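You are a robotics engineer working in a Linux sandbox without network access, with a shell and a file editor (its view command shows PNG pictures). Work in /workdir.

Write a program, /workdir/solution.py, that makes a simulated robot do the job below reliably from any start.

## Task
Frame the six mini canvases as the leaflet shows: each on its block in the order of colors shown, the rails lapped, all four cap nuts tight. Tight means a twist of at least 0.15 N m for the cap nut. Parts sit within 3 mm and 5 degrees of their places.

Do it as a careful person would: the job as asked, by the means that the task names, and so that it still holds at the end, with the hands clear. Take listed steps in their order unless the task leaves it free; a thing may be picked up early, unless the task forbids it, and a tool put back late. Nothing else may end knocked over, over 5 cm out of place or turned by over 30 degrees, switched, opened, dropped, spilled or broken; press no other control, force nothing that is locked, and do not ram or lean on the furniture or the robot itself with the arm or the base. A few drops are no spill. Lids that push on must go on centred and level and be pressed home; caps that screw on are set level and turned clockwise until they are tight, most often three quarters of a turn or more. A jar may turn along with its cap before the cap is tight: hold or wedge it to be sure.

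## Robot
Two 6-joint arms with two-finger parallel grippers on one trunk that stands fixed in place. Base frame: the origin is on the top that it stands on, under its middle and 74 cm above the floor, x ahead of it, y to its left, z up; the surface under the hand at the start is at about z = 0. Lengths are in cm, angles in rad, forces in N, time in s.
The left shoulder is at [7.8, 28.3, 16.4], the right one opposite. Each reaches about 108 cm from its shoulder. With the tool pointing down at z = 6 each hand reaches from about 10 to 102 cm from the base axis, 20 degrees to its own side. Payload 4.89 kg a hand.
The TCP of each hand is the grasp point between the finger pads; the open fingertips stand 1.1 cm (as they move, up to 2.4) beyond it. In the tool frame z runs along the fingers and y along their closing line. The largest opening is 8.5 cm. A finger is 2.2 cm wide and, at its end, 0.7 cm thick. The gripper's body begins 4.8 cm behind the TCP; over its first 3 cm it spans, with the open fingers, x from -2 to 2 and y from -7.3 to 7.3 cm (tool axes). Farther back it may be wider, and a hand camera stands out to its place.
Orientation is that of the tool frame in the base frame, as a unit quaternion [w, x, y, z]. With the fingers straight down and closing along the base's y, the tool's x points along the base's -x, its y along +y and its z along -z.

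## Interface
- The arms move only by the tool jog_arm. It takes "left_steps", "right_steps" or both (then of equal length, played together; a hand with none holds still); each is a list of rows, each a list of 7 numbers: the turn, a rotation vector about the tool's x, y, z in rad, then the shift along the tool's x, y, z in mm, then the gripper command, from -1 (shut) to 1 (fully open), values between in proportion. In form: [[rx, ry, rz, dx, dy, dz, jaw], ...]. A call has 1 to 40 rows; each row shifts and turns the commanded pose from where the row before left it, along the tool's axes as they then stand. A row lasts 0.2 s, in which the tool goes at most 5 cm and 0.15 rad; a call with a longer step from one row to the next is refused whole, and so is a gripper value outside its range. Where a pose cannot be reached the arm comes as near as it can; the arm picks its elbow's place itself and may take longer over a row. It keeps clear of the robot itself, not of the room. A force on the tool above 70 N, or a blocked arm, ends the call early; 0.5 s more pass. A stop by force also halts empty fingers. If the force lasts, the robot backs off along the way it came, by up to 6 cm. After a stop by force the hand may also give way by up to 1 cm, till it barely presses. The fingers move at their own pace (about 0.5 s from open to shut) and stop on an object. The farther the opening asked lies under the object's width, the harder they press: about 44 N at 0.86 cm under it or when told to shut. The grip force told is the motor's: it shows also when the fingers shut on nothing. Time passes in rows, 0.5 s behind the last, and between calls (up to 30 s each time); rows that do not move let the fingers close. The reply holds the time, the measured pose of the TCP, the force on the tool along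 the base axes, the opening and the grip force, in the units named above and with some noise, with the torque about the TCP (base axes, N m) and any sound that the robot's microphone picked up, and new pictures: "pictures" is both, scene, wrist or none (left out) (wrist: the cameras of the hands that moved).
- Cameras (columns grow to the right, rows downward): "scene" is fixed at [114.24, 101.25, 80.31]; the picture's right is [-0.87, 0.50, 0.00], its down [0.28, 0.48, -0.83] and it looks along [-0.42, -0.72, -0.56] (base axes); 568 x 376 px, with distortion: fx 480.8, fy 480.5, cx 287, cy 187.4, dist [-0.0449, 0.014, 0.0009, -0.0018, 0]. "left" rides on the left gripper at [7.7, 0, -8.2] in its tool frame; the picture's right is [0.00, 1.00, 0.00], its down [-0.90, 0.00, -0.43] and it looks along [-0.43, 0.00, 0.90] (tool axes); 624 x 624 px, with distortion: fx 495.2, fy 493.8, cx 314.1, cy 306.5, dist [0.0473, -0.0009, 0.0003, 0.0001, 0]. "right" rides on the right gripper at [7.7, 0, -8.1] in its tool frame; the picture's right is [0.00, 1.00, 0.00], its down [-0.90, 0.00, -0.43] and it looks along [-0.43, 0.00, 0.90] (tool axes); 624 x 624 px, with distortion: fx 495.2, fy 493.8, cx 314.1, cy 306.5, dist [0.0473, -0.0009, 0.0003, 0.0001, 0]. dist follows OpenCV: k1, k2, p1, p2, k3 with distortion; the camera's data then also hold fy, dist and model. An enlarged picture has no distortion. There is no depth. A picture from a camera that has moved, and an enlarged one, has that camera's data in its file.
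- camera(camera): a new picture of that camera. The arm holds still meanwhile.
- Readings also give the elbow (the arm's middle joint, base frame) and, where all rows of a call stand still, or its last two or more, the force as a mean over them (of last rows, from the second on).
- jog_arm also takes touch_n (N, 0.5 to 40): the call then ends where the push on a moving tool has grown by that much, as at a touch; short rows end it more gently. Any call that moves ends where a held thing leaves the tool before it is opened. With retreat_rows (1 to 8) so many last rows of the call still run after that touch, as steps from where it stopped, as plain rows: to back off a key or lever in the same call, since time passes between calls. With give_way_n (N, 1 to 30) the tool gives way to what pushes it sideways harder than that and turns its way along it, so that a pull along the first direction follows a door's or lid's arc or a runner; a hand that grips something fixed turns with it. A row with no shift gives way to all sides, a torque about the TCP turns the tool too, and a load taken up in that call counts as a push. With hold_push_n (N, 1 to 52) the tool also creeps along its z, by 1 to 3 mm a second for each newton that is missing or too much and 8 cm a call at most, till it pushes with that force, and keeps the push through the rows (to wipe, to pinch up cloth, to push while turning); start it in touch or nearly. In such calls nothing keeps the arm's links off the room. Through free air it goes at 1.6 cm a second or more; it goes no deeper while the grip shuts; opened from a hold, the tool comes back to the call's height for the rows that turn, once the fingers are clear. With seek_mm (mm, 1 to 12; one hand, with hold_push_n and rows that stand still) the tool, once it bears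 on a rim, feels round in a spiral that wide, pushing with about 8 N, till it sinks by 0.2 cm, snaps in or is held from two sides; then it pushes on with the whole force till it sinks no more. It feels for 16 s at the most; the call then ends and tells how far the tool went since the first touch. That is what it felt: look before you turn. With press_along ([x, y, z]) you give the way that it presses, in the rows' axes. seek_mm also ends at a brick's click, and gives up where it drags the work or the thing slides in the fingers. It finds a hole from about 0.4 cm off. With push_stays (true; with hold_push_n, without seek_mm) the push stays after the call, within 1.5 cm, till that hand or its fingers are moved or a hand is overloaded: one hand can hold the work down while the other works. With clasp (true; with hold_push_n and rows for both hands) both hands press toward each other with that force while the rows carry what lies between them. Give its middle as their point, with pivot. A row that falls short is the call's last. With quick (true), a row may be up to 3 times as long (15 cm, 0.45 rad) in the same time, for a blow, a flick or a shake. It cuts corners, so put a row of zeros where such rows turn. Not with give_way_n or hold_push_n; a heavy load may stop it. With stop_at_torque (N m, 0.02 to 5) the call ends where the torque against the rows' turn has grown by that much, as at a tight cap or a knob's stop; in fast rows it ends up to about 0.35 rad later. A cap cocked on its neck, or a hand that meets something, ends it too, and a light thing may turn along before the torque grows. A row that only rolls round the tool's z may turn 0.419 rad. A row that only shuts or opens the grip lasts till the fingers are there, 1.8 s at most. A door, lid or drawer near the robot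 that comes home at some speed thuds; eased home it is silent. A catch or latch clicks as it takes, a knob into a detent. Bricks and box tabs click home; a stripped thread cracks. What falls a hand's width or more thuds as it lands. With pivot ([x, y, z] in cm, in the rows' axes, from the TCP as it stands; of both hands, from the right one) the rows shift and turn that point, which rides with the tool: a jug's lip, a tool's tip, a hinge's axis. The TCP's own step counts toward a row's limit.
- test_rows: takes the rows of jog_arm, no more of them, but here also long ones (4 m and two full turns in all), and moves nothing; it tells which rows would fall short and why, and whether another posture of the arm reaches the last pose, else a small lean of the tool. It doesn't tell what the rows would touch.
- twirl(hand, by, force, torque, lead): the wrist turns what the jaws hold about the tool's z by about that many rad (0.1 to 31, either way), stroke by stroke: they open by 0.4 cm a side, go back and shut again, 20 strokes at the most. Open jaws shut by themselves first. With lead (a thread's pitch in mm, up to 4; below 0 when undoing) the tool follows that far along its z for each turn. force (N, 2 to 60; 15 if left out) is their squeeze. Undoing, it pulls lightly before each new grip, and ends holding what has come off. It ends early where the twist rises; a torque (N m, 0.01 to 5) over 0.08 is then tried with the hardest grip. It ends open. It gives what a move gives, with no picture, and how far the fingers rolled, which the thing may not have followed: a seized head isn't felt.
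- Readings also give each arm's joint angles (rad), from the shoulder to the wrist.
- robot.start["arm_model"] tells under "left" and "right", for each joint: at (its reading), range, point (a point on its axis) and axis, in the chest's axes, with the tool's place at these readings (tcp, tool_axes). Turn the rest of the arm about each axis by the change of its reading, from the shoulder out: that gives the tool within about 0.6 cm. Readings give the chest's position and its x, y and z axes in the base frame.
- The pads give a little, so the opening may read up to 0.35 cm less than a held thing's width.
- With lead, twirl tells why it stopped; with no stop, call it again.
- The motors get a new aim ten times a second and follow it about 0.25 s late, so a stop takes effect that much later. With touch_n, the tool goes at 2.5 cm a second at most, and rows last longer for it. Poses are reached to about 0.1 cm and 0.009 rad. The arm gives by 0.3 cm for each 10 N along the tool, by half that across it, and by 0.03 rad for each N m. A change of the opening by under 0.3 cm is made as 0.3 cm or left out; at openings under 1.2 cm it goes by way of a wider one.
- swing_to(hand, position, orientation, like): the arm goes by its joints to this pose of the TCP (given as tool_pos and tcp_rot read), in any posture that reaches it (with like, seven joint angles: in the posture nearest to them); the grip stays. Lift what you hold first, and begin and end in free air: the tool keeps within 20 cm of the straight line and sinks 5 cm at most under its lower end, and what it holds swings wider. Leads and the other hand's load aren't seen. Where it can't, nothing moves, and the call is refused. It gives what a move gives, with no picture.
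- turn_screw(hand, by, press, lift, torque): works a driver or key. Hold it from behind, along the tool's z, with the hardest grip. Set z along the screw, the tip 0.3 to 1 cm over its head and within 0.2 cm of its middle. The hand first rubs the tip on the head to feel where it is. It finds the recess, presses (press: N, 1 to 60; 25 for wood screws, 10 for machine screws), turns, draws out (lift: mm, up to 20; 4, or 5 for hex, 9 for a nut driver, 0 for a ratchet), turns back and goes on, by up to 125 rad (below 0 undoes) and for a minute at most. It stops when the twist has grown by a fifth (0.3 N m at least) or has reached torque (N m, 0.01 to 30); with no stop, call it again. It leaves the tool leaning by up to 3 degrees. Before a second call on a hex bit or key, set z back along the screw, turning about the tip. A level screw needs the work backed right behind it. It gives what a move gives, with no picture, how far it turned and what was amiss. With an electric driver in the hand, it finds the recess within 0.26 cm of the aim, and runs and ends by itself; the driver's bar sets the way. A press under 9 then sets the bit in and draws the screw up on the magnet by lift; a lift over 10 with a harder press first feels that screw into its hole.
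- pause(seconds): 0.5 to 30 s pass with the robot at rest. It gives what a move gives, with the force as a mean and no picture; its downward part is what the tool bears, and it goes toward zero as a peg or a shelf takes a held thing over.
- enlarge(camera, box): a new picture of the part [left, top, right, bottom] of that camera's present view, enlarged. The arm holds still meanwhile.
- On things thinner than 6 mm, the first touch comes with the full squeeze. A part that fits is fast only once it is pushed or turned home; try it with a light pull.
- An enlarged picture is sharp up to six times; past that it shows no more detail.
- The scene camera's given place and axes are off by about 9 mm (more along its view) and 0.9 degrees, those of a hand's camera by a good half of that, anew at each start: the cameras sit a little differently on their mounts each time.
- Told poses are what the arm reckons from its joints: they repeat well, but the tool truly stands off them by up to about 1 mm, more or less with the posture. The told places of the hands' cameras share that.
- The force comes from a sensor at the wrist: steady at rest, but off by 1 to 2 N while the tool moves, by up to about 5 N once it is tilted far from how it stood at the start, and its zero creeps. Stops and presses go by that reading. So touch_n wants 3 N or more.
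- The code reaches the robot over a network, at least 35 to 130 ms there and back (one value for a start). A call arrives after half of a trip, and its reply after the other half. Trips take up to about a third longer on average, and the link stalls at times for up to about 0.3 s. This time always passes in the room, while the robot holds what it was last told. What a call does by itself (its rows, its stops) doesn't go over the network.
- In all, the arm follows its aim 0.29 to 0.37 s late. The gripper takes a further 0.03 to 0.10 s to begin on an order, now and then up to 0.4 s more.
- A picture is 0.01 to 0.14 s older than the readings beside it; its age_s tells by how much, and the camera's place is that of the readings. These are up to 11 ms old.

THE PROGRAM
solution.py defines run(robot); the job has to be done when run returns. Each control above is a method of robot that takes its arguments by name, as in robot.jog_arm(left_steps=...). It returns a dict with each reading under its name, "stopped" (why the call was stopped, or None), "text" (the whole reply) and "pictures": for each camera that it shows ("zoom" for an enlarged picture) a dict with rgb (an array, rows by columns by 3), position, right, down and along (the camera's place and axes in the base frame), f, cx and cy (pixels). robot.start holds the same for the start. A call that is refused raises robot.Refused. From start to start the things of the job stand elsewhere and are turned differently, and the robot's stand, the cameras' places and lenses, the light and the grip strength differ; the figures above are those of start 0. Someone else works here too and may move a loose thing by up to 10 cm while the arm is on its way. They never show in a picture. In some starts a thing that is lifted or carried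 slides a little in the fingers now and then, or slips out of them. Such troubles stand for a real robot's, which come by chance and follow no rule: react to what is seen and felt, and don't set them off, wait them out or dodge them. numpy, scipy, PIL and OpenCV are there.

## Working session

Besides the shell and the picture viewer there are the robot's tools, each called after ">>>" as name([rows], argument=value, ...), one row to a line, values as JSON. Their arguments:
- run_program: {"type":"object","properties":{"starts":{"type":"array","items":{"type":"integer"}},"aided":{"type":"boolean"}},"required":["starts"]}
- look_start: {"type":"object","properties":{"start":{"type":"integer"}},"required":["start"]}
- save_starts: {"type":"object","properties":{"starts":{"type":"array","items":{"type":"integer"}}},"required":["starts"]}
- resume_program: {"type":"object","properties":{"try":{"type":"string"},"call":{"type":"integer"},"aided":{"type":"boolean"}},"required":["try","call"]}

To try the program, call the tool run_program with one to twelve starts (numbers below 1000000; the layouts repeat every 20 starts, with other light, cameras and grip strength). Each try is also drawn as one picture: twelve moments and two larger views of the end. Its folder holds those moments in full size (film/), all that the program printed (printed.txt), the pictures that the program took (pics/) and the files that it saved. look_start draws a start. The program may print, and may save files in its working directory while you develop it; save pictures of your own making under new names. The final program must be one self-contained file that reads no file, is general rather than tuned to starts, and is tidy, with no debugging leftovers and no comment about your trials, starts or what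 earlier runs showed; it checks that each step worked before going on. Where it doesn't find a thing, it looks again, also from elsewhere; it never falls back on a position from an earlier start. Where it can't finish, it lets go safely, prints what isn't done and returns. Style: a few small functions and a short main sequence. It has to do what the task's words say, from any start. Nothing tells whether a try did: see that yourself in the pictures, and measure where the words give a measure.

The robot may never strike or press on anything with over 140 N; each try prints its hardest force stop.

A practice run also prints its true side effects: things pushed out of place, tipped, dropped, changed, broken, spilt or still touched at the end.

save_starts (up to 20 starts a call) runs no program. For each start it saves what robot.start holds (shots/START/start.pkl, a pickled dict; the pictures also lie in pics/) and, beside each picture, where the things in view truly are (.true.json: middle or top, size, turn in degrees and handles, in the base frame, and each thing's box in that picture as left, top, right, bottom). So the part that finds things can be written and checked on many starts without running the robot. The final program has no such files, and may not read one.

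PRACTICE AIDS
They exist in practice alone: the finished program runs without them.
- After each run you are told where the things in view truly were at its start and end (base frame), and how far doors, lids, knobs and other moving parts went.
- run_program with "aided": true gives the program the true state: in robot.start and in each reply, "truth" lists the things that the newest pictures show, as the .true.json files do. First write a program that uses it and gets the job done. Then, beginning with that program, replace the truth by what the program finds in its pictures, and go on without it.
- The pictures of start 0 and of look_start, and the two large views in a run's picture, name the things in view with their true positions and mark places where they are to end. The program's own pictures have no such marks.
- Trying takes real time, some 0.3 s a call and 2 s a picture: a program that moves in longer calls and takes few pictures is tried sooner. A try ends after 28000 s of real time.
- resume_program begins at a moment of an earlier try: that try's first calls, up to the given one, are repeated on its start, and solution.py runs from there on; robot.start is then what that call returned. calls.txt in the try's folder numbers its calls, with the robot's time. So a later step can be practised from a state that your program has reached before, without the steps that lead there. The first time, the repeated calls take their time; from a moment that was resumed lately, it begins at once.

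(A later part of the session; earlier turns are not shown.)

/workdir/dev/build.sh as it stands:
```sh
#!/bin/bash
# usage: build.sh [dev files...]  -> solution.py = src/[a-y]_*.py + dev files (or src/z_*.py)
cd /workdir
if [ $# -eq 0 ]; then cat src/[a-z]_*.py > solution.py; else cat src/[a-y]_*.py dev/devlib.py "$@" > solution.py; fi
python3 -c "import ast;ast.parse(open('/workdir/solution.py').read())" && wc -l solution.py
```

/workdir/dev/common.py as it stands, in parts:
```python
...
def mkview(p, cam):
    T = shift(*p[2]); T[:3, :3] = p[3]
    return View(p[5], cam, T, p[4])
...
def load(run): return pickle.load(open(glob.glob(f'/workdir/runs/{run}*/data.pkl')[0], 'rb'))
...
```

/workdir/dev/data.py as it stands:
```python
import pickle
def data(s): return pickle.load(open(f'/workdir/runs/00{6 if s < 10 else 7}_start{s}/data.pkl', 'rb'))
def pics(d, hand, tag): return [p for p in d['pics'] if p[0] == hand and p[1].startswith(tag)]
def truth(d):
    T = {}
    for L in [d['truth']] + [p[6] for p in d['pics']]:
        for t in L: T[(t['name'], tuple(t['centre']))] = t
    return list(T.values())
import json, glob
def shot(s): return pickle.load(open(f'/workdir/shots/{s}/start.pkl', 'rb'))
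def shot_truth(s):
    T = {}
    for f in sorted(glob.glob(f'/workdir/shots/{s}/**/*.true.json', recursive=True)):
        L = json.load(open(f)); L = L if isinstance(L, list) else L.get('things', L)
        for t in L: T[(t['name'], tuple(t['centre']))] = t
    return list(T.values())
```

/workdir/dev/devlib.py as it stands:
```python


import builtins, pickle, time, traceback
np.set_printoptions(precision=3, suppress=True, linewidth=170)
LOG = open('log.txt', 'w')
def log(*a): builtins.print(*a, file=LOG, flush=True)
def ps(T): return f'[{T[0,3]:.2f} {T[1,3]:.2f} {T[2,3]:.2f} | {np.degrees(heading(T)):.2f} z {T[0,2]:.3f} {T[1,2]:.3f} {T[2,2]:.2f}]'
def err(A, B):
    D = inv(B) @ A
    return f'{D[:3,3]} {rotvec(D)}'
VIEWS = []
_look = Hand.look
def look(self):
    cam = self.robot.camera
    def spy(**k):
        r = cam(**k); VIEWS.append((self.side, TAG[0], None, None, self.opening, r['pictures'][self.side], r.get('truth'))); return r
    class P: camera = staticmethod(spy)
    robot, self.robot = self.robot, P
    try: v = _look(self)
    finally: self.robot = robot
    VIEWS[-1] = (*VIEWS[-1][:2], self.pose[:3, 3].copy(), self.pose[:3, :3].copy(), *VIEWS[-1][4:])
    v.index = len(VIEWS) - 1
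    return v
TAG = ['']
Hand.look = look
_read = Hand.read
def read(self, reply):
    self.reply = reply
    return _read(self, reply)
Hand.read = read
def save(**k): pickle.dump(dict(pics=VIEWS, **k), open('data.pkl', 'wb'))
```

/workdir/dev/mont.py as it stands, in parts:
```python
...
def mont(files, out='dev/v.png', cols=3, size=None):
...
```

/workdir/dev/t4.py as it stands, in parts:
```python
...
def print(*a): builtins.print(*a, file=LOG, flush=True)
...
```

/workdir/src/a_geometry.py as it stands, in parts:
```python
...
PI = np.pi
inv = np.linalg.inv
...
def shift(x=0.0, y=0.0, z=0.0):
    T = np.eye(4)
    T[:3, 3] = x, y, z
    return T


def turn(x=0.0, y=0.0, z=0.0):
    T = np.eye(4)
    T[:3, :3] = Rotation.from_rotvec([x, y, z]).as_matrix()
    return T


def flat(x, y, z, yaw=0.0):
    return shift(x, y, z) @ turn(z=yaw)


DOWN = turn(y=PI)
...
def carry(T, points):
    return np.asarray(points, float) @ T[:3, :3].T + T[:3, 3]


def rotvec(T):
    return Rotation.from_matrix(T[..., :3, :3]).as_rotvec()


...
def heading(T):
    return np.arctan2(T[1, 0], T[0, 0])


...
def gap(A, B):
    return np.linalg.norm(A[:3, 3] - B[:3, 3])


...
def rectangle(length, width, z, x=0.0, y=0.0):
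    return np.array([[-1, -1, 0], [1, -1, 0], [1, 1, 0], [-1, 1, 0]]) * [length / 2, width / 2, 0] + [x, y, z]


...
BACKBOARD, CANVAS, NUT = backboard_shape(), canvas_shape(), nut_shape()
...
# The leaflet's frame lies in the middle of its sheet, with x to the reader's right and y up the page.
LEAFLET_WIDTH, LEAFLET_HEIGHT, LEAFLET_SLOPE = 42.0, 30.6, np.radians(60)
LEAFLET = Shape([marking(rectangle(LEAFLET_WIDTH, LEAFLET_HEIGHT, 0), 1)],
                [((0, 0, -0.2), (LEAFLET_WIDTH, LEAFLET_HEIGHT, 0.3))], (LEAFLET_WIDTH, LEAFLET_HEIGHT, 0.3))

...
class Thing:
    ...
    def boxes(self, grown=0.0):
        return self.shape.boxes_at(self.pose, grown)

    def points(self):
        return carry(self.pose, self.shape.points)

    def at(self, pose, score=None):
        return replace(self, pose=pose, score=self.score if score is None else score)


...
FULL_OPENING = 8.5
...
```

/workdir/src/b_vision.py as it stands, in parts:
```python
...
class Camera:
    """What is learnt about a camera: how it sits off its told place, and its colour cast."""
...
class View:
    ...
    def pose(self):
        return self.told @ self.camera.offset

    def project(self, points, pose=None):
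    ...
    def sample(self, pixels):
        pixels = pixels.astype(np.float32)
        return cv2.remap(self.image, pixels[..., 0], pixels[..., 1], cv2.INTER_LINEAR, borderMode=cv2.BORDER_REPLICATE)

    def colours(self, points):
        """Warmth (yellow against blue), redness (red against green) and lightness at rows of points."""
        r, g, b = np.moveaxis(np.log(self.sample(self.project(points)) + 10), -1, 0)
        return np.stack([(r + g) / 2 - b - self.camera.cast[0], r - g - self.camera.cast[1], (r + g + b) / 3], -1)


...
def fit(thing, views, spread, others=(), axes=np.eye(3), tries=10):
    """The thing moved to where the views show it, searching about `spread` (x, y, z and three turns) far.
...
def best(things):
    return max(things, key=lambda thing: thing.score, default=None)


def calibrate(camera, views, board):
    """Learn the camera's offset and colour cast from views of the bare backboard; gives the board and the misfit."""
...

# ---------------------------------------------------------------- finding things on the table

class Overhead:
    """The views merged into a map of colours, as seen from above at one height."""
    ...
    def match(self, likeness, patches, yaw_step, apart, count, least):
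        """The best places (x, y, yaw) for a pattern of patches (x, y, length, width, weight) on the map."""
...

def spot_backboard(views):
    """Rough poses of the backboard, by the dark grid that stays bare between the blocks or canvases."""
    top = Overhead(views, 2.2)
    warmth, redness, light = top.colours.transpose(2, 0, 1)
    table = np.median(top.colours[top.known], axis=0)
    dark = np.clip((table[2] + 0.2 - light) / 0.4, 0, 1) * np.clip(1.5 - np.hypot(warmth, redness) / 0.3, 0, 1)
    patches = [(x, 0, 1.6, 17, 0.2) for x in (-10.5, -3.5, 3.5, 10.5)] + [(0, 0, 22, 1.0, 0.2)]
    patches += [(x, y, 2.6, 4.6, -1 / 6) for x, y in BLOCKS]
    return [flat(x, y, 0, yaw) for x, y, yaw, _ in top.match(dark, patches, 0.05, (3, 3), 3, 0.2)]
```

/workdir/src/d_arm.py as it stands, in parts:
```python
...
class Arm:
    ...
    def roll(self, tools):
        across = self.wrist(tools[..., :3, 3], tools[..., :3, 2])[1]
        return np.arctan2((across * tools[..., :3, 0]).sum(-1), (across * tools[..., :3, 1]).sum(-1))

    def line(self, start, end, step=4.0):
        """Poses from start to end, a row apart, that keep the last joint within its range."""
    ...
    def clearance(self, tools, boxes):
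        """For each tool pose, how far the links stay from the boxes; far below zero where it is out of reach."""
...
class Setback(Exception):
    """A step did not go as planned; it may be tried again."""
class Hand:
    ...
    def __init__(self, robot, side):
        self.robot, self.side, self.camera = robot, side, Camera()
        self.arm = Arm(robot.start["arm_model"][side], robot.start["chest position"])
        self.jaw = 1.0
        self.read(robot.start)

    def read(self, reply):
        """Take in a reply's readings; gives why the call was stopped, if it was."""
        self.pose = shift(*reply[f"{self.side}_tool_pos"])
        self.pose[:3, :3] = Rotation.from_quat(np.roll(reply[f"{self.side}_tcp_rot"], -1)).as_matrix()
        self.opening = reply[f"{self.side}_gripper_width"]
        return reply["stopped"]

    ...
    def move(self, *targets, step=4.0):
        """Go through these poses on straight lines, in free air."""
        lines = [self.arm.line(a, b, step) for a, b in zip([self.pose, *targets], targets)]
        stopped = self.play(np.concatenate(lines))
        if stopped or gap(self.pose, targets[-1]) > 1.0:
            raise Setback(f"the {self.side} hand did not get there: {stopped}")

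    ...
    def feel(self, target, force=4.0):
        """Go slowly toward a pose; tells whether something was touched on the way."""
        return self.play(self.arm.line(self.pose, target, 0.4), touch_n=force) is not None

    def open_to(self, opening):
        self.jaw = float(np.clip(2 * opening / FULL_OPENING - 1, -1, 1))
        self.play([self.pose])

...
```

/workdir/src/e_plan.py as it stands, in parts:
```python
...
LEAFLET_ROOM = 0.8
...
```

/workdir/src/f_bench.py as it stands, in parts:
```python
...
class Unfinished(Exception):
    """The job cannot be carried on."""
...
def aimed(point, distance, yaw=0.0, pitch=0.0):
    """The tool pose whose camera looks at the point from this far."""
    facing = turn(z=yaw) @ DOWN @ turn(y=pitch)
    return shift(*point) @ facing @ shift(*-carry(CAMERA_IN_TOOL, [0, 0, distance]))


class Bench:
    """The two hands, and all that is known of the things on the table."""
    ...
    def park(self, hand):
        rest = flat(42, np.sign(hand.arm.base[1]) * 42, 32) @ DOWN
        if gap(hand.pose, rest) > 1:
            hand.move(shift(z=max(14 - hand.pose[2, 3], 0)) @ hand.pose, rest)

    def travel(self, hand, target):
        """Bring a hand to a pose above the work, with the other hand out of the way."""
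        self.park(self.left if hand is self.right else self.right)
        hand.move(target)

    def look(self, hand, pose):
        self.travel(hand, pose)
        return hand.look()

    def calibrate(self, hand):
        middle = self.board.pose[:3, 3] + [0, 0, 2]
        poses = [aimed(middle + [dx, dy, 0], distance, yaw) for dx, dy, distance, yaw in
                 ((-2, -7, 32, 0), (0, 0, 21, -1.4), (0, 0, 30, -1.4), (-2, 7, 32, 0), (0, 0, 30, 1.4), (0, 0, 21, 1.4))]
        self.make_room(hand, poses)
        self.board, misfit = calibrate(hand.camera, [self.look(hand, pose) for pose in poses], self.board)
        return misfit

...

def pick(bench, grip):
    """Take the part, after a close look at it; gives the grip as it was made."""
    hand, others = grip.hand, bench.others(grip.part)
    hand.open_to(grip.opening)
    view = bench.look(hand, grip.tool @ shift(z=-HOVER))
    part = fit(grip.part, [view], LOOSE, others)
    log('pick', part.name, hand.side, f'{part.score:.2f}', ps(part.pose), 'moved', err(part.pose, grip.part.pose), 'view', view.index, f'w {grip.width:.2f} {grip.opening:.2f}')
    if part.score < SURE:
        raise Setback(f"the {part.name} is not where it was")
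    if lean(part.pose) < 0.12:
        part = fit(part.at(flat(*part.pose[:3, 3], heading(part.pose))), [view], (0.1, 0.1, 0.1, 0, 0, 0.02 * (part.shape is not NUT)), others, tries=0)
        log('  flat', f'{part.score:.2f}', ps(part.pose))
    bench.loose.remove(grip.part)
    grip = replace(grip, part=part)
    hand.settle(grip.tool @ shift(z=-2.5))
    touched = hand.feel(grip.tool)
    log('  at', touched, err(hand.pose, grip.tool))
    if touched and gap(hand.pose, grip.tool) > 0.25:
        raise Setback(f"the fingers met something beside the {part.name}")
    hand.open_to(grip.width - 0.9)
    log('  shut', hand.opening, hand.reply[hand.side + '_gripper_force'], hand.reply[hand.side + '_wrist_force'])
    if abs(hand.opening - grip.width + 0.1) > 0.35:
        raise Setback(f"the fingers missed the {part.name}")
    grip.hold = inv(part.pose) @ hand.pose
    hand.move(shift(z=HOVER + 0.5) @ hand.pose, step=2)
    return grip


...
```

```bash
cd /workdir && ls runs | tail -2; cat runs/016*/log.txt | cut -c1-420
```

```text
015_start34
016_start34
pick nut left 0.92 [63.67 24.30 1.77 | 2.52 z 0.003 0.004 1.00] moved [-0.032  0.102  0.169] [-0.004  0.003  0.044] view 0 w 2.10 3.20
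  flat 0.92 [63.67 24.30 1.77 | 2.52 z -0.000 0.000 1.00]
  at False [ 0.058 -0.    -0.011] [-0.004 -0.004 -0.   ]
  shut 2.0 40.9 [0.2, 0.0, 0.4]
  held 0.96 [ 0.101  0.026 -0.16 ] [0.006 0.001 0.009] [-0.15 0.03 2.21 | 179.47 z -0.005 -0.002 -1.00] view 1
  board 0.90 [54.76 0.08 -0.02 | -172.92 z -0.001 -0.004 1.00]
  stud 0.86 [ 0.049 -0.006 -4.231]
  above [ 0.009 -0.031  0.015] [-0.002 -0.    -0.005]
  down True [ 0.009 -0.01  -0.565] [-0.002 -0.    -0.005] [-0.1, -0.4, 0.6] [0.09, 0.03, -0.01] 2.0
  twirl [-0.012  0.043 -0.215] [-0.003 -0.004  2.794] {'stopped': None, 'time': 459.0, 'left_wrist_force': [-0.3, -0.5, 0.0], 'left_mean force': [-0.19, -0.53, -0.06], 'left_ft_torque': [0.06, -0.07, -0.03], 'left_gripper_width': 3.12, 'right_mean force': [0.37, 0.33, 0.25], 'fingers rolled': 18.5, 'strokes': 7} -2.674
time: 459.0 ; left_tool_pos: [65.9, 11.76, 6.57] ; left_tcp_rot: [0.001, 0.995, 0.1, 0.004] ; left_wrist_force: [-0.3, -0.5, 0.0] ; left_mean force: [-0.19, -0.53, -0.06] ; left_ft_torque: [0.06, -0.07, -0.03] ; left_gripper_width: 3.12 ; left_gripper_force: 0.1 ; left_joint angles: [0.267, 0.567, 0.0, 1.587, 2.162
  twirl [0.048 0.094 0.105] [0.    0.001 2.796] {'stopped': None, 'time': 530.4, 'left_wrist_force': [0.0, -0.5, 0.2], 'left_mean force': [-0.52, -0.48, 0.02], 'left_ft_torque': [0.04, 0.0, -0.02], 'left_gripper_width': 3.12, 'right_mean force': [0.47, 0.35, 0.07], 'fingers rolled': 18.85, 'strokes': 7} -2.676
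  twirl [0.063 0.122 0.105] [ 0.003 -0.001  0.241] {'stopped': 'the twist at the wrist rose to the torque asked for', 'time': 550.6, 'left_wrist_force': [0.1, -0.9, -0.2], 'left_mean force': [-0.05, -0.66, -0.13], 'left_ft_torque': [0.09, -0.01, -0.01], 'left_gripper_width': 3.12, 'right_mean force': [0.43, 0.22, 0.08], 'fingers rolled': 0.314, 'strokes': 2} -0.124
  check 0.90 [-0.286  0.129  0.187] [-0.019  0.065 -0.105] view 6 t 553.9
pick nut left 0.91 [66.63 19.72 1.61 | 0.54 z 0.006 -0.004 1.00] moved [0.034 0.117 0.007] [0.004 0.006 0.009] view 7 w 2.10 3.20
  flat 0.91 [66.63 19.72 1.63 | 0.54 z -0.000 0.000 1.00]
  at False [ 0.006 -0.056  0.029] [-0.002 -0.    -0.001]
  shut 2.05 40.5 [0.3, -0.4, 0.2]
  held 0.96 [ 0.004 -0.028 -0.02 ] [-0.009  0.008  0.008] [-0.01 0.03 2.04 | 179.58 z -0.008 0.011 -1.00] view 8
  board 0.87 [54.88 0.41 0.03 | -173.64 z -0.001 0.002 1.00]
  stud 0.89 [ 0.031 -0.014 -4.197]
  above [-0.004  0.016 -0.027] [-0.001 -0.004  0.005]
  down True [-0.023  0.016 -0.537] [ 0.001 -0.006  0.005] [0.0, -0.7, 0.9] [0.08, -0.02, 0.0] 2.0
  twirl [ 0.05   0.069 -0.227] [-0.004 -0.028  2.797] {'stopped': None, 'time': 638.8, 'left_wrist_force': [-0.2, -0.4, 0.1], 'left_mean force': [-0.09, -0.43, 0.16], 'left_ft_torque': [0.06, -0.02, -0.02], 'left_gripper_width': 3.12, 'right_mean force': [0.5, 0.3, 0.0], 'fingers rolled': 18.5, 'strokes': 7} -2.71
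time: 638.8 ; left_tool_pos: [68.49, -8.29, 6.42] ; left_tcp_rot: [0.007, 0.999, -0.038, 0.006] ; left_wrist_force: [-0.2, -0.4, 0.1] ; left_mean force: [-0.09, -0.43, 0.16] ; left_ft_torque: [0.06, -0.02, -0.02] ; left_gripper_width: 3.12 ; left_gripper_force: 0.2 ; left_joint angles: [0.508, 0.852, 0.0, 1.084, 1.
  twirl [ 0.074  0.069 -0.057] [ 0.007 -0.042  2.797] {'stopped': None, 'time': 698.5, 'left_wrist_force': [0.2, -0.6, -0.1], 'left_mean force': [0.03, -0.61, 0.07], 'left_ft_torque': [0.06, 0.02, -0.01], 'left_gripper_width': 3.12, 'right_mean force': [0.57, 0.35, -0.12], 'fingers rolled': 15.708, 'strokes': 6} -2.712
  twirl [-0.042  0.054 -0.006] [ 0.024 -0.006  0.158] {'stopped': 'the twist at the wrist rose to the torque asked for', 'time': 730.7, 'left_wrist_force': [-0.3, -0.9, -0.2], 'left_mean force': [-0.17, -0.66, -0.24], 'left_ft_torque': [0.13, -0.05, -0.02], 'left_gripper_width': 3.12, 'right_mean force': [0.62, 0.43, -0.07], 'fingers rolled': 3.526, 'strokes': 4} -0.073
  check 0.90 [0.058 0.074 0.022] [ 0.039 -0.003  0.027] view 13 t 734.4
pick nut left 0.92 [61.92 19.31 1.65 | 1.55 z 0.006 -0.000 1.00] moved [0.018 0.11  0.052] [0.    0.006 0.027] view 14 w 2.10 3.20
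  flat 0.92 [61.93 19.31 1.63 | 1.55 z 0.000 0.000 1.00]
  at False [-0.016 -0.025  0.029] [-0.002  0.002  0.002]
  shut 2.08 40.8 [0.3, -0.7, 0.0]
  held 0.89 [ 0.061  0.055 -0.105] [0.006 0.007 0.002] [-0.03 0.10 2.10 | 164.80 z -0.006 -0.002 -1.00] view 15
  board 0.82 [55.02 0.30 -0.14 | -171.71 z -0.019 -0.013 1.00]
  stud 0.92 [-0.053  0.031 -3.942]
  above [0.051 0.001 0.013] [-0.003 -0.002  0.   ]
  down True [ 0.034  0.017 -0.867] [-0.003  0.    -0.002] [0.2, -1.1, 0.5] [0.06, -0.06, -0.04] 2.08
  twirl [ 0.056  0.006 -0.707] [-0.013  0.006 -0.286] {'stopped': None, 'time': 788.7, 'left_wrist_force': [-0.2, -0.8, 0.0], 'left_mean force': [-0.05, -0.86, -0.15], 'left_ft_torque': [0.11, -0.04, -0.03], 'left_gripper_width': 3.12, 'right_mean force': [0.93, 0.54, -0.25], 'fingers rolled': 6.004, 'strokes': 4} 0.405
time: 788.7 ; left_tool_pos: [40.77, 8.47, 6.61] ; left_tcp_rot: [0.01, 0.048, 0.999, 0.012] ; left_wrist_force: [-0.2, -0.8, 0.0] ; left_mean force: [-0.05, -0.86, -0.15] ; left_ft_torque: [0.11, -0.04, -0.03] ; left_gripper_width: 3.12 ; left_gripper_force: 0.1 ; left_joint angles: [0.501, 0.197, 0.0, 2.145, 2.34
  twirl [ 0.054  0.049 -0.606] [-0.003  0.008  2.567] {'stopped': None, 'time': 807.7, 'left_wrist_force': [-0.4, -0.5, 0.3], 'left_mean force': [-0.54, -0.19, 0.15], 'left_ft_torque': [0.05, -0.06, -0.04], 'left_gripper_width': 3.12, 'right_mean force': [0.89, 0.55, -0.33], 'fingers rolled': 6.004, 'strokes': 3} -2.45
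  twirl [ 0.052 -0.016 -0.507] [-0.006 -0.     2.289] {'stopped': None, 'time': 834.7, 'left_wrist_force': [0.4, -0.9, -0.1], 'left_mean force': [-0.36, -0.54, -0.13], 'left_ft_torque': [0.11, 0.03, 0.0], 'left_gripper_width': 3.12, 'right_mean force': [0.98, 0.66, -0.33], 'fingers rolled': 6.004, 'strokes': 3} -2.175
  twirl [ 0.126 -0.004 -0.329] [-0.015 -0.011  2.006] {'stopped': None, 'time': 861.6, 'left_wrist_force': [-0.3, -0.7, 0.1], 'left_mean force': [-0.29, -1.02, -0.02], 'left_ft_torque': [0.08, -0.05, -0.01], 'left_gripper_width': 3.12, 'right_mean force': [1.07, 0.49, -0.35], 'fingers rolled': 6.004, 'strokes': 3} -1.89
  check 0.88 [-0.539 -0.364 -0.442] [-0.062  0.101 -0.119] view 21 t 865.2
pick nut left 0.86 [62.00 41.51 1.60 | 4.89 z 0.009 0.001 1.00] moved [0.001 0.113 0.005] [-0.     0.009  0.085] view 22 w 2.10 3.20
  flat 0.86 [62.01 41.52 1.58 | 4.89 z -0.000 0.000 1.00]
  at False [-0.008  0.064  0.012] [-0.003 -0.007 -0.003]
  shut 2.08 40.4 [-0.3, -0.7, 0.4]
Traceback (most recent call last):
  File "solution.py", line 938, in run
    try: main(robot)
         ~~~~^^^^^^^
  File "solution.py", line 954, in main
    tool = lower(b, grip, seat)
  File "solution.py", line 858, in lower
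    tool = line_up(bench, grip, seat)
  File "solution.py", line 840, in line_up
    view = bench.look(hand, shift(*level[:2], -HANDLING[shape].sight[2]) @ tool)
  File "solution.py", line 791, in look
    self.travel(hand, pose)
    ~~~~~~~~~~~^^^^^^^^^^^^
  File "solution.py", line 788, in travel
    hand.move(target)
    ~~~~~~~~~^^^^^^^^
  File "solution.py", line 606, in move
    raise Setback(f"the {self.side} hand did not get there: {stopped}")
<run_path>.Setback: the left hand did not get there: stopped in row 9 (left hand): the held thing left the tool; the commanded pose is now the measured one
```

```bash
cd /workdir/dev
python3 - <<'E'
from common import *
s=shot(1)
for h in ('left','right'):
    m=s['arm_model'][h]
    for k in m: print(h,k,np.round(np.array(m[k],float),2).tolist())
E
cat t_arm2.py
```

```text
left at [-0.07, -0.22, 0.0, 1.81, 1.59, 1.57, -0.07]
left range [[-2.97, 2.97], [-1.66, 1.95], [0.0, 0.0], [0.03, 2.86], [-1.15, 4.76], [-2.97, 2.97], [-3.05, 3.05]]
left point [[6.0, 42.0, 0.0], [6.95, 28.23, 0.0], [6.95, 28.23, 0.0], [-3.41, 40.65, 41.43], [35.69, 43.34, 40.72], [36.57, 30.67, 40.72], [46.54, 31.36, 30.73]]
left axis [[0.0, 0.0, -1.0], [-0.07, 1.0, 0.0], [0.0, 0.0, 0.0], [-0.07, 1.0, 0.0], [0.07, -1.0, 0.0], [1.0, 0.07, 0.0], [-0.0, 0.0, 1.0]]
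left slides [0.0, 0.0, 0.0, 0.0, 0.0, 0.0, 0.0]
left tcp [46.55, 31.35, 16.52]
left tool_axes [[-1.0, -0.0, -0.0], [-0.0, 1.0, -0.0], [0.0, -0.0, -1.0]]
right at [0.34, 0.2, 0.0, 1.57, 1.76, 1.57, 0.34]
right range [[-2.97, 2.97], [-1.66, 1.95], [0.0, 0.0], [0.03, 2.86], [-1.15, 4.76], [-2.97, 2.97], [-3.05, 3.05]]
right point [[6.0, -42.0, 0.0], [1.42, -28.98, 0.0], [1.42, -28.98, 0.0], [13.61, -38.58, 41.68], [49.9, -25.81, 34.15], [45.68, -13.83, 34.15], [55.12, -10.51, 24.15]]
right axis [[0.0, 0.0, 1.0], [-0.33, 0.94, 0.0], [0.0, 0.0, 0.0], [-0.33, 0.94, 0.0], [0.33, -0.94, 0.0], [-0.94, -0.33, -0.0], [0.0, 0.0, -1.0]]
right slides [0.0, 0.0, 0.0, 0.0, 0.0, 0.0, 0.0]
right tcp [55.13, -10.51, 9.94]
right tool_axes [[-1.0, 0.0, -0.0], [0.0, 1.0, 0.0], [0.0, 0.0, -1.0]]
from common import *
def leaflet_pose(x, y, yaw):
    h = LEAFLET_HEIGHT / 2
    return flat(x, y, 0, np.radians(yaw)) @ shift(0, -9.65, 0) @ turn(x=LEAFLET_SLOPE) @ shift(0, h, 0)
for s in range(20):
    d = data(s); T = truth(d); st = shot(s)
    L = [t for t in T if 'leaf' in t['name']]
    if not L: continue
    boxes = LEAFLET.boxes_at(leaflet_pose(*L[0]['centre'][:2], L[0]['yaw']))
    out = []
    for p in d['pics']:
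        a = Arm(st['arm_model'][p[0]], st['chest position']); P = shift(*p[2]); P[:3, :3] = p[3]
        l = [t for t in p[6] if 'leaf' in t['name']]
        out.append(f'{a.clearance(P[None], boxes)[0]:4.1f}' + ('*' + str(l[0]['centre'][1]) if l else ''))
    print(s, L[0]['centre'][:2], *out)
```

```bash
cd /workdir/dev && python3 - <<'E'
from common import *
for s in range(20):
    T=truth(data(s)); out=[]
    for key in ('backb','rail','canvas','nut'):
        P=np.array([t['centre'] for t in T if key in t['name'] and not (key=='rail' and 'parts' in t['name'])])
        if key=='backb': B=[t for t in T if key in t['name']][0]; out.append(f"B {P[0,0]:.0f},{P[0,1]:.0f} {B['yaw']:.0f}")
        else: out.append(f"{key}{len(P)} x{P[:,0].min():.0f}-{P[:,0].max():.0f} y{P[:,1].min():.0f}..{P[:,1].max():.0f}")
    print(s,' | '.join(out), [ (t['name'][:5],round(t['yaw'])) for t in T if 'long' in t['name']][0][1])
E
```

```text
0 B 57,1 -174 | rail4 x58-60 y-37..-19 | canvas6 x50-58 y22..41 | nut4 x66-75 y22..39 -176
1 B 50,1 -12 | rail4 x48-51 y-38..-20 | canvas6 x44-59 y19..40 | nut4 x60-70 y24..36 170
2 B 58,0 77 | rail4 x55-58 y-40..-22 | canvas6 x44-57 y21..40 | nut4 x62-66 y17..38 -180
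3 B 48,4 90 | rail4 x49-55 y-39..-15 | canvas6 x44-56 y22..40 | nut4 x64-70 y22..36 -9
4 B 50,0 92 | rail4 x46-51 y-37..-20 | canvas6 x44-61 y20..41 | nut4 x62-70 y30..40 179
5 B 54,-4 1 | rail4 x54-60 y-39..-22 | canvas6 x50-60 y22..40 | nut4 x67-75 y18..41 176
6 B 53,6 -158 | rail4 x53-56 y-33..-16 | canvas6 x44-59 y28..45 | nut4 x53-67 y27..43 179
7 B 66,4 -91 | rail4 x58-60 y-35..-15 | canvas6 x50-63 y24..46 | nut4 x70-73 y28..45 -175
8 B 56,-0 89 | rail4 x52-60 y-39..-20 | canvas6 x44-58 y21..40 | nut4 x63-67 y18..42 -179
9 B 59,1 17 | rail4 x56-60 y-40..-23 | canvas6 x50-65 y22..40 | nut4 x70-75 y20..40 171
10 B 55,1 92 | rail4 x46-54 y-39..-21 | canvas6 x44-66 y22..40 | nut4 x53-67 y17..40 7
11 B 57,0 -103 | rail4 x51-54 y-40..-22 | canvas6 x44-58 y22..40 | nut4 x51-70 y20..37 -176
12 B 51,1 78 | rail4 x53-60 y-38..-21 | canvas6 x44-56 y22..40 | nut4 x61-70 y23..40 -179
13 B 55,5 92 | rail4 x52-59 y-35..-15 | canvas6 x50-60 y25..46 | nut4 x67-73 y27..47 1
14 B 55,-0 -173 | rail4 x55-58 y-37..-20 | canvas6 x44-65 y22..40 | nut4 x62-67 y19..41 176
15 B 50,1 91 | rail4 x49-60 y-40..-22 | canvas6 x44-58 y22..42 | nut4 x62-67 y17..40 177
16 B 49,-0 -83 | rail4 x50-54 y-40..-22 | canvas6 x44-65 y18..41 | nut4 x57-70 y17..31 171
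17 B 50,-1 88 | rail4 x47-54 y-39..-20 | canvas6 x44-57 y20..40 | nut4 x64-70 y18..39 173
18 B 55,4 93 | rail4 x52-57 y-34..-16 | canvas6 x44-56 y25..46 | nut4 x63-68 y26..43 170
19 B 47,3 93 | rail4 x54-56 y-39..-21 | canvas6 x44-60 y22..42 | nut4 x62-70 y21..39 -167
```

```bash
cd /workdir/dev && cat > t1.py <<'E'
from common import *
d = load('015')['pics']
mont([cv2.cvtColor(p[5]['rgb'],cv2.COLOR_RGB2BGR) for p in d[:7]+d[7:8]],'v.png',4,470)
E
python3 t1.py
```

```text
(no output)
```

View /workdir/dev/v.png

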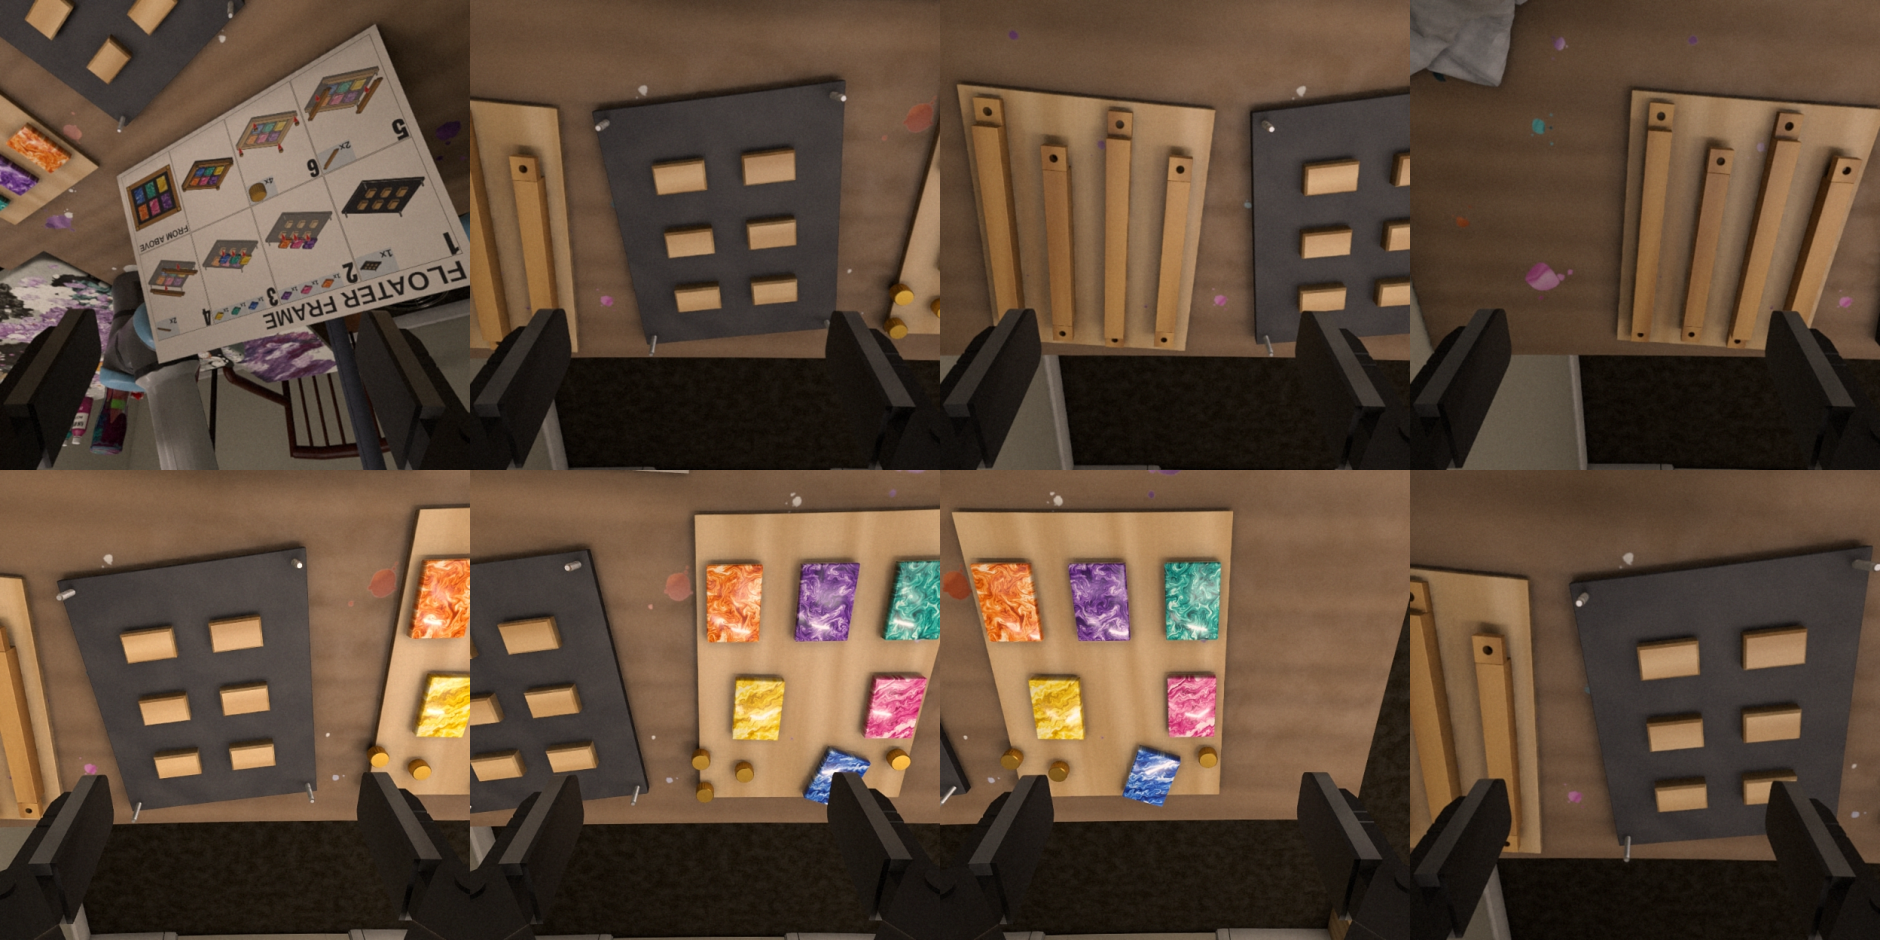

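```bash
cd /workdir && python3 - <<'E'
s=open('src/b_vision.py').read()
a=s.index("\n\n# ---------------------------------------------------------------- finding things on the table")
open('src/b_vision.py','w').write(s[:a])
open('src/c_find.py','w').write(s[a:]+'''

def leaflet_at(x, y, yaw):
    """The sheet's pose for a leaflet whose foot has its middle at (x, y); at yaw 0 it faces away from the robot."""
    return flat(x, y, 0, yaw + PI / 2) @ LEAFLET_ON_FOOT


def find_leaflet(views):
    """The leaflet, by its pale sheet against what lies round it."""
    poses = np.array([leaflet_at(*place) for place in product(np.arange(12, 34), np.arange(-20, 22), np.arange(-0.5, 0.51, 0.05))])
    rim = LEAFLET.points[::3]
    contrast = np.zeros(len(poses))
    for view, (margin, sign) in product(views, ((-1.0, 1), (1.0, -1))):
        ring = rim * (1 + 2 * margin / LEAFLET.size)
        warmth, redness, light = view.colours(ring @ poses[:, :3, :3].transpose(0, 2, 1) + poses[:, None, :3, 3]).T
        contrast += sign * (light - 1.5 * np.hypot(warmth, redness)).mean(0)
    return best(fit(Thing("leaflet", LEAFLET, poses[k]), views, (0.8, 0.8, 0, 0, 0, 0.03)) for k in np.argsort(-contrast)[:3])
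''')
s=open('src/a_geometry.py').read()
s=s.replace("""LEAFLET_WIDTH, LEAFLET_HEIGHT, LEAFLET_SLOPE = 42.0, 30.6, np.radians(60)
""","""LEAFLET_WIDTH, LEAFLET_HEIGHT, LEAFLET_SLOPE = 42.0, 30.6, np.radians(60)
LEAFLET_ON_FOOT = shift(y=-9.65) @ turn(x=LEAFLET_SLOPE) @ shift(y=LEAFLET_HEIGHT / 2)
""")
open('src/a_geometry.py','w').write(s)
E
cd dev && cat > t1.py <<'E'
from common import *
ims=[]
for run in ('015','013'):
    d = load(run)['pics']; c=Camera(); v=mkview(d[0],c)
    t0=time.time(); f=find_leaflet([v]); print(f.score, (f.pose@inv(LEAFLET_ON_FOOT))[:3,3], np.degrees(heading(f.pose)), time.time()-t0)
    calibrate(c, [mkview(p, c) for p in d if p[0] == 'right' and p[1] == 'cal'], Thing('b', BACKBOARD, flat(54.7, -.1, 0, np.radians(-173))))
    f=find_leaflet([v]); print(f.score, (f.pose@inv(LEAFLET_ON_FOOT))[:3,3], np.degrees(heading(f.pose)))
    g=fit(f,[v],(.3,.3,.3,.02,.02,.02)); print(g.score,g.pose[:3,3]-f.pose[:3,3],rotvec(inv(f.pose)@g.pose))
    X,Y=np.meshgrid(np.arange(-23,23,.05),np.arange(17,-17,-.05))
    im=v.sample(v.project(carry(f.pose,np.dstack([X,Y,0*X])))).astype(np.uint8)[...,::-1].copy()
    for x in range(-20,23,5): cv2.line(im,(int((x+23)*20),0),(int((x+23)*20),12),(0,255,0))
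    cv2.rectangle(im,(40,34),(880,646),(0,255,0)); ims.append(im)
mont(ims,'v.png',2)
E
python3 t1.py
```

```text
0.9060103433827562 [23.079 -1.059 -0.   ] 86.10219620179554 0.6933705806732178
0.904048281963225 [23.544 -1.899 -0.   ] 86.79490020499361
0.9100810140371325 [ 0.036 -0.024  0.092] [ 0.001 -0.001  0.003]
0.9217089486236757 [23.51  -2.464  0.   ] 87.62266659912402 0.6344277858734131
0.9226020362514717 [23.473 -2.054 -0.   ] 86.80679079542372
0.9262654042014711 [ 0.044 -0.014  0.059] [0.002 0.    0.002]
```

View /workdir/dev/v.png

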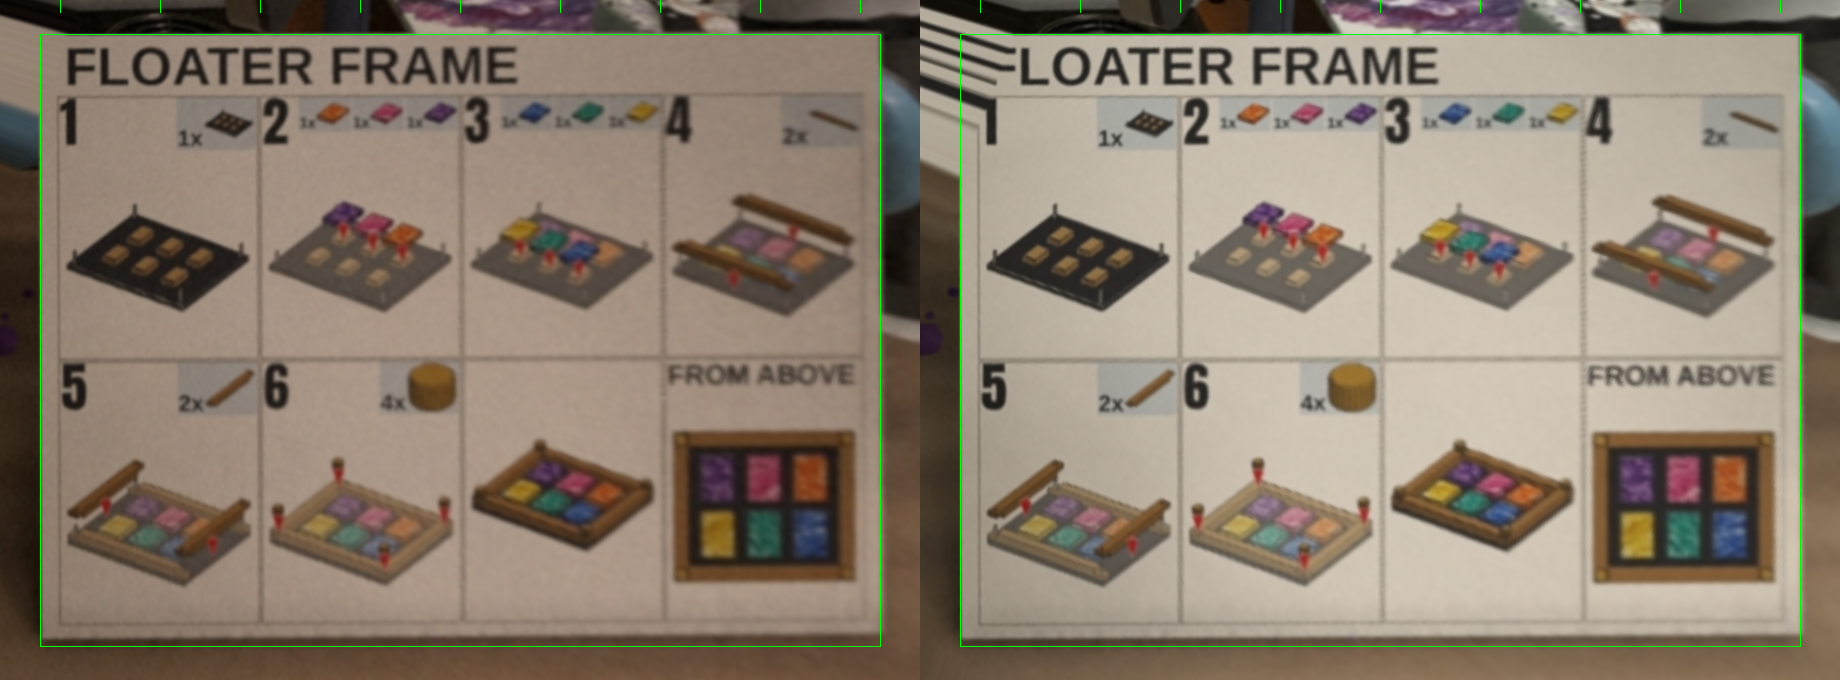

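```bash
cd /workdir && grep -B4 "SETBACK the fingers missed" runs/013_start14/log.txt | cut -c1-200; python3 - <<'E'
s=open('src/a_geometry.py').read()
s=s.replace("42.0, 30.6, np.radians(60)","42.0, 30.2, np.radians(60)").replace("shift(y=-9.65) @ turn(x=LEAFLET_SLOPE) @ shift(y=LEAFLET_HEIGHT / 2)","shift(y=-9.85) @ turn(x=LEAFLET_SLOPE) @ shift(y=0.4 + LEAFLET_HEIGHT / 2)\nPLAN_ON_LEAFLET, PLAN_SCALE = shift(15.2, -8.5), 0.332")
open('src/a_geometry.py','w').write(s)
s=open('src/f_bench.py').read()
a=s.index("    def calibrate(self, hand):"); b=s.index("def pick(bench")
s=s[:a]+'''    def clearance(self, hand, poses, leaflet=None):
        return hand.arm.clearance(np.array(poses), (leaflet or self.leaflet).boxes())

    def look_round(self, hand, poses):
        """Views from those of the poses that the arm can take up."""
        return [self.look(hand, pose) for pose in poses if self.clearance(hand, [pose])[0] > LEAFLET_ROOM]


def view_leaflet(bench):
    """Find the leaflet, from more places if need be; gives the views."""
    views = []
    for point, distance, yaw in (((23, 3, 13), 52, 2.5), ((23, -8, 13), 50, 2.7), ((23, 12, 13), 48, 2.3)):
        views.append(bench.look(bench.right, aimed(point, distance, yaw, -0.45)))
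        bench.leaflet = find_leaflet(views)
        log('leaflet', f'{bench.leaflet.score:.2f}', ps(bench.leaflet.pose @ inv(LEAFLET_ON_FOOT)))
        if bench.leaflet.score > 0.7:
            return views
    raise Unfinished("the leaflet cannot be seen")


def move_leaflet(bench, goal):
    """Take the leaflet by its top edge and stand it at this pose."""
    hand = bench.right
    edge = shift(0, LEAFLET_HEIGHT / 2 - 0.6, -0.15) @ turn(x=PI / 2)
    hold = min((edge, edge @ turn(z=PI)), key=lambda hold: abs(hand.arm.roll(goal @ hold)))
    for _ in range(3):
        tool = bench.leaflet.pose @ hold
        hand.open_to(4.5)
        bench.travel(hand, tool @ shift(z=-11))
        hand.move(tool @ shift(z=-3.5))
        try:
            if not hand.feel(tool):
                hand.open_to(0)
                log('  leaflet held', hand.opening, hand.reply['right_wrist_force'], hand.reply['right_ft_torque'])
                hand.move(shift(z=0.6) @ tool, step=0.5)
                log('  leaflet up', hand.opening, hand.reply['right_wrist_force'], hand.reply['right_ft_torque'])
                hand.move(shift(z=0.6) @ goal @ hold, step=1.5)
                log('  leaflet down', hand.feel(goal @ hold), err(hand.pose, goal @ hold))
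        except Setback as setback:
            print(setback)
        hand.open_to(4.5)
        hand.move(hand.pose @ shift(z=-11))
        hand.open_to(FULL_OPENING)
        view_leaflet(bench)
        if gap(bench.leaflet.pose, goal) < 1.5:
            return


def make_room(bench, hand, poses):
    """Stand the leaflet aside if the arm would brush it at one of these poses."""
    def spare(leaflet_pose):
        return min(bench.clearance(hand, poses, bench.leaflet.at(leaflet_pose)).min(), 2.5)

    if spare(bench.leaflet.pose) < LEAFLET_ROOM:
        place = max((leaflet_at(20.5, y, 0) for y in sorted(range(-12, 13, 2), key=abs)), key=spare)
        log('make room', hand.side, spare(bench.leaflet.pose), spare(place), ps(place))
        move_leaflet(bench, place)
    if spare(bench.leaflet.pose) < 0:
        raise Setback("the leaflet is in the arm's way")


def view_table(bench, height=28):
    views = []
    for hand in bench.hands:
        hand.open_to(FULL_OPENING)
        places = [(46, 3), (58, 5), (46, 20), (58, 22), (58, 38), (46, 38)]
        views += bench.look_round(hand, [flat(x, hand.sign * y, height) @ DOWN for x, y in places])
    return views


def learn_camera(bench, hand):
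    """Calibrate a hand's camera on the bare backboard."""
    middle = bench.board.pose[:3, 3] + [0, 0, 2]
    poses = [aimed(middle + [dx, dy, 0], distance, yaw) for dx, dy, distance, yaw in
             ((-2, -7, 32, 0), (0, 0, 21, -1.4), (0, 0, 30, -1.4), (-2, 7, 32, 0), (0, 0, 30, 1.4), (0, 0, 21, 1.4))]
    make_room(bench, hand, poses)
    bench.board, misfit = calibrate(hand.camera, bench.look_round(hand, poses), bench.board)
    log('cal', hand.side, f'{misfit:.2f}', ps(bench.board.pose), hand.camera.offset[:3, 3], rotvec(hand.camera.offset), hand.camera.cast)
    return misfit


'''+s[b:]
s=s.replace("np.sign(hand.arm.base[1]) * 42","hand.sign * 42")
open('src/f_bench.py','w').write(s)
s=open('src/d_arm.py').read()
s=s.replace("        self.jaw = 1.0\n","        self.sign = np.sign(self.arm.base[1])\n        self.jaw = 1.0\n")
open('src/d_arm.py','w').write(s)
s=open('src/c_find.py').read()
s=s.replace('''def spot_backboard(views):
    """Rough poses of the backboard, by''','''def find_backboard(views):
    """The backboard, by''').replace('''    return [flat(x, y, 0, yaw) for x, y, yaw, _ in top.match(dark, patches, 0.05, (3, 3), 3, 0.2)]''','''    return best(fit(Thing("backboard", BACKBOARD, flat(x, y, 0, yaw)), views, (0.7, 0.7, 0, 0, 0, 0.03), tries=3)
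                for x, y, yaw, _ in top.match(dark, patches, 0.05, (3, 3), 3, 0.2))''')
open('src/c_find.py','w').write(s)
E
cat > dev/e4.py <<'E'

def run(robot):
    try: main(robot)
    except Exception: log(traceback.format_exc())
    save(truth=robot.start['truth'])
def main(robot):
    b = Bench(robot); L, R = b.left, b.right
    TAG[0] = 'leaf'; lv = view_leaflet(b)
    TAG[0] = 'zone'; views = view_table(b)
    b.board = find_backboard(views); log('board', len(views), b.board.score, ps(b.board.pose))
    TAG[0] = 'cal'; learn_camera(b, R)
    b.leaflet = find_leaflet(lv); home = b.leaflet.pose
    learn_camera(b, L)
    if gap(home, b.leaflet.pose) > 1:
        TAG[0] = 'zone2'; views = view_table(b)
        TAG[0] = 'back'; move_leaflet(b, home)
    b.park(L); b.park(R)
E
dev/build.sh dev/e4.py
```

```text
pick blue mini canvas left 0.93 [64.73 34.74 1.59 | 160.46 z 0.011 -0.010 1.00] moved [-0.052  0.043  0.087] [-0.006 -0.014  0.008] view 28 w 5.00 6.10
  flat 0.92 [64.74 34.74 1.56 | 160.46 z -0.000 -0.000 1.00]
  at False [-0.107 -0.047  0.056] [ 0.002 -0.002 -0.001]
  shut 4.11 0.1 [-0.3, -0.2, 0.0]
SETBACK the fingers missed the blue mini canvas
1031 solution.py
```

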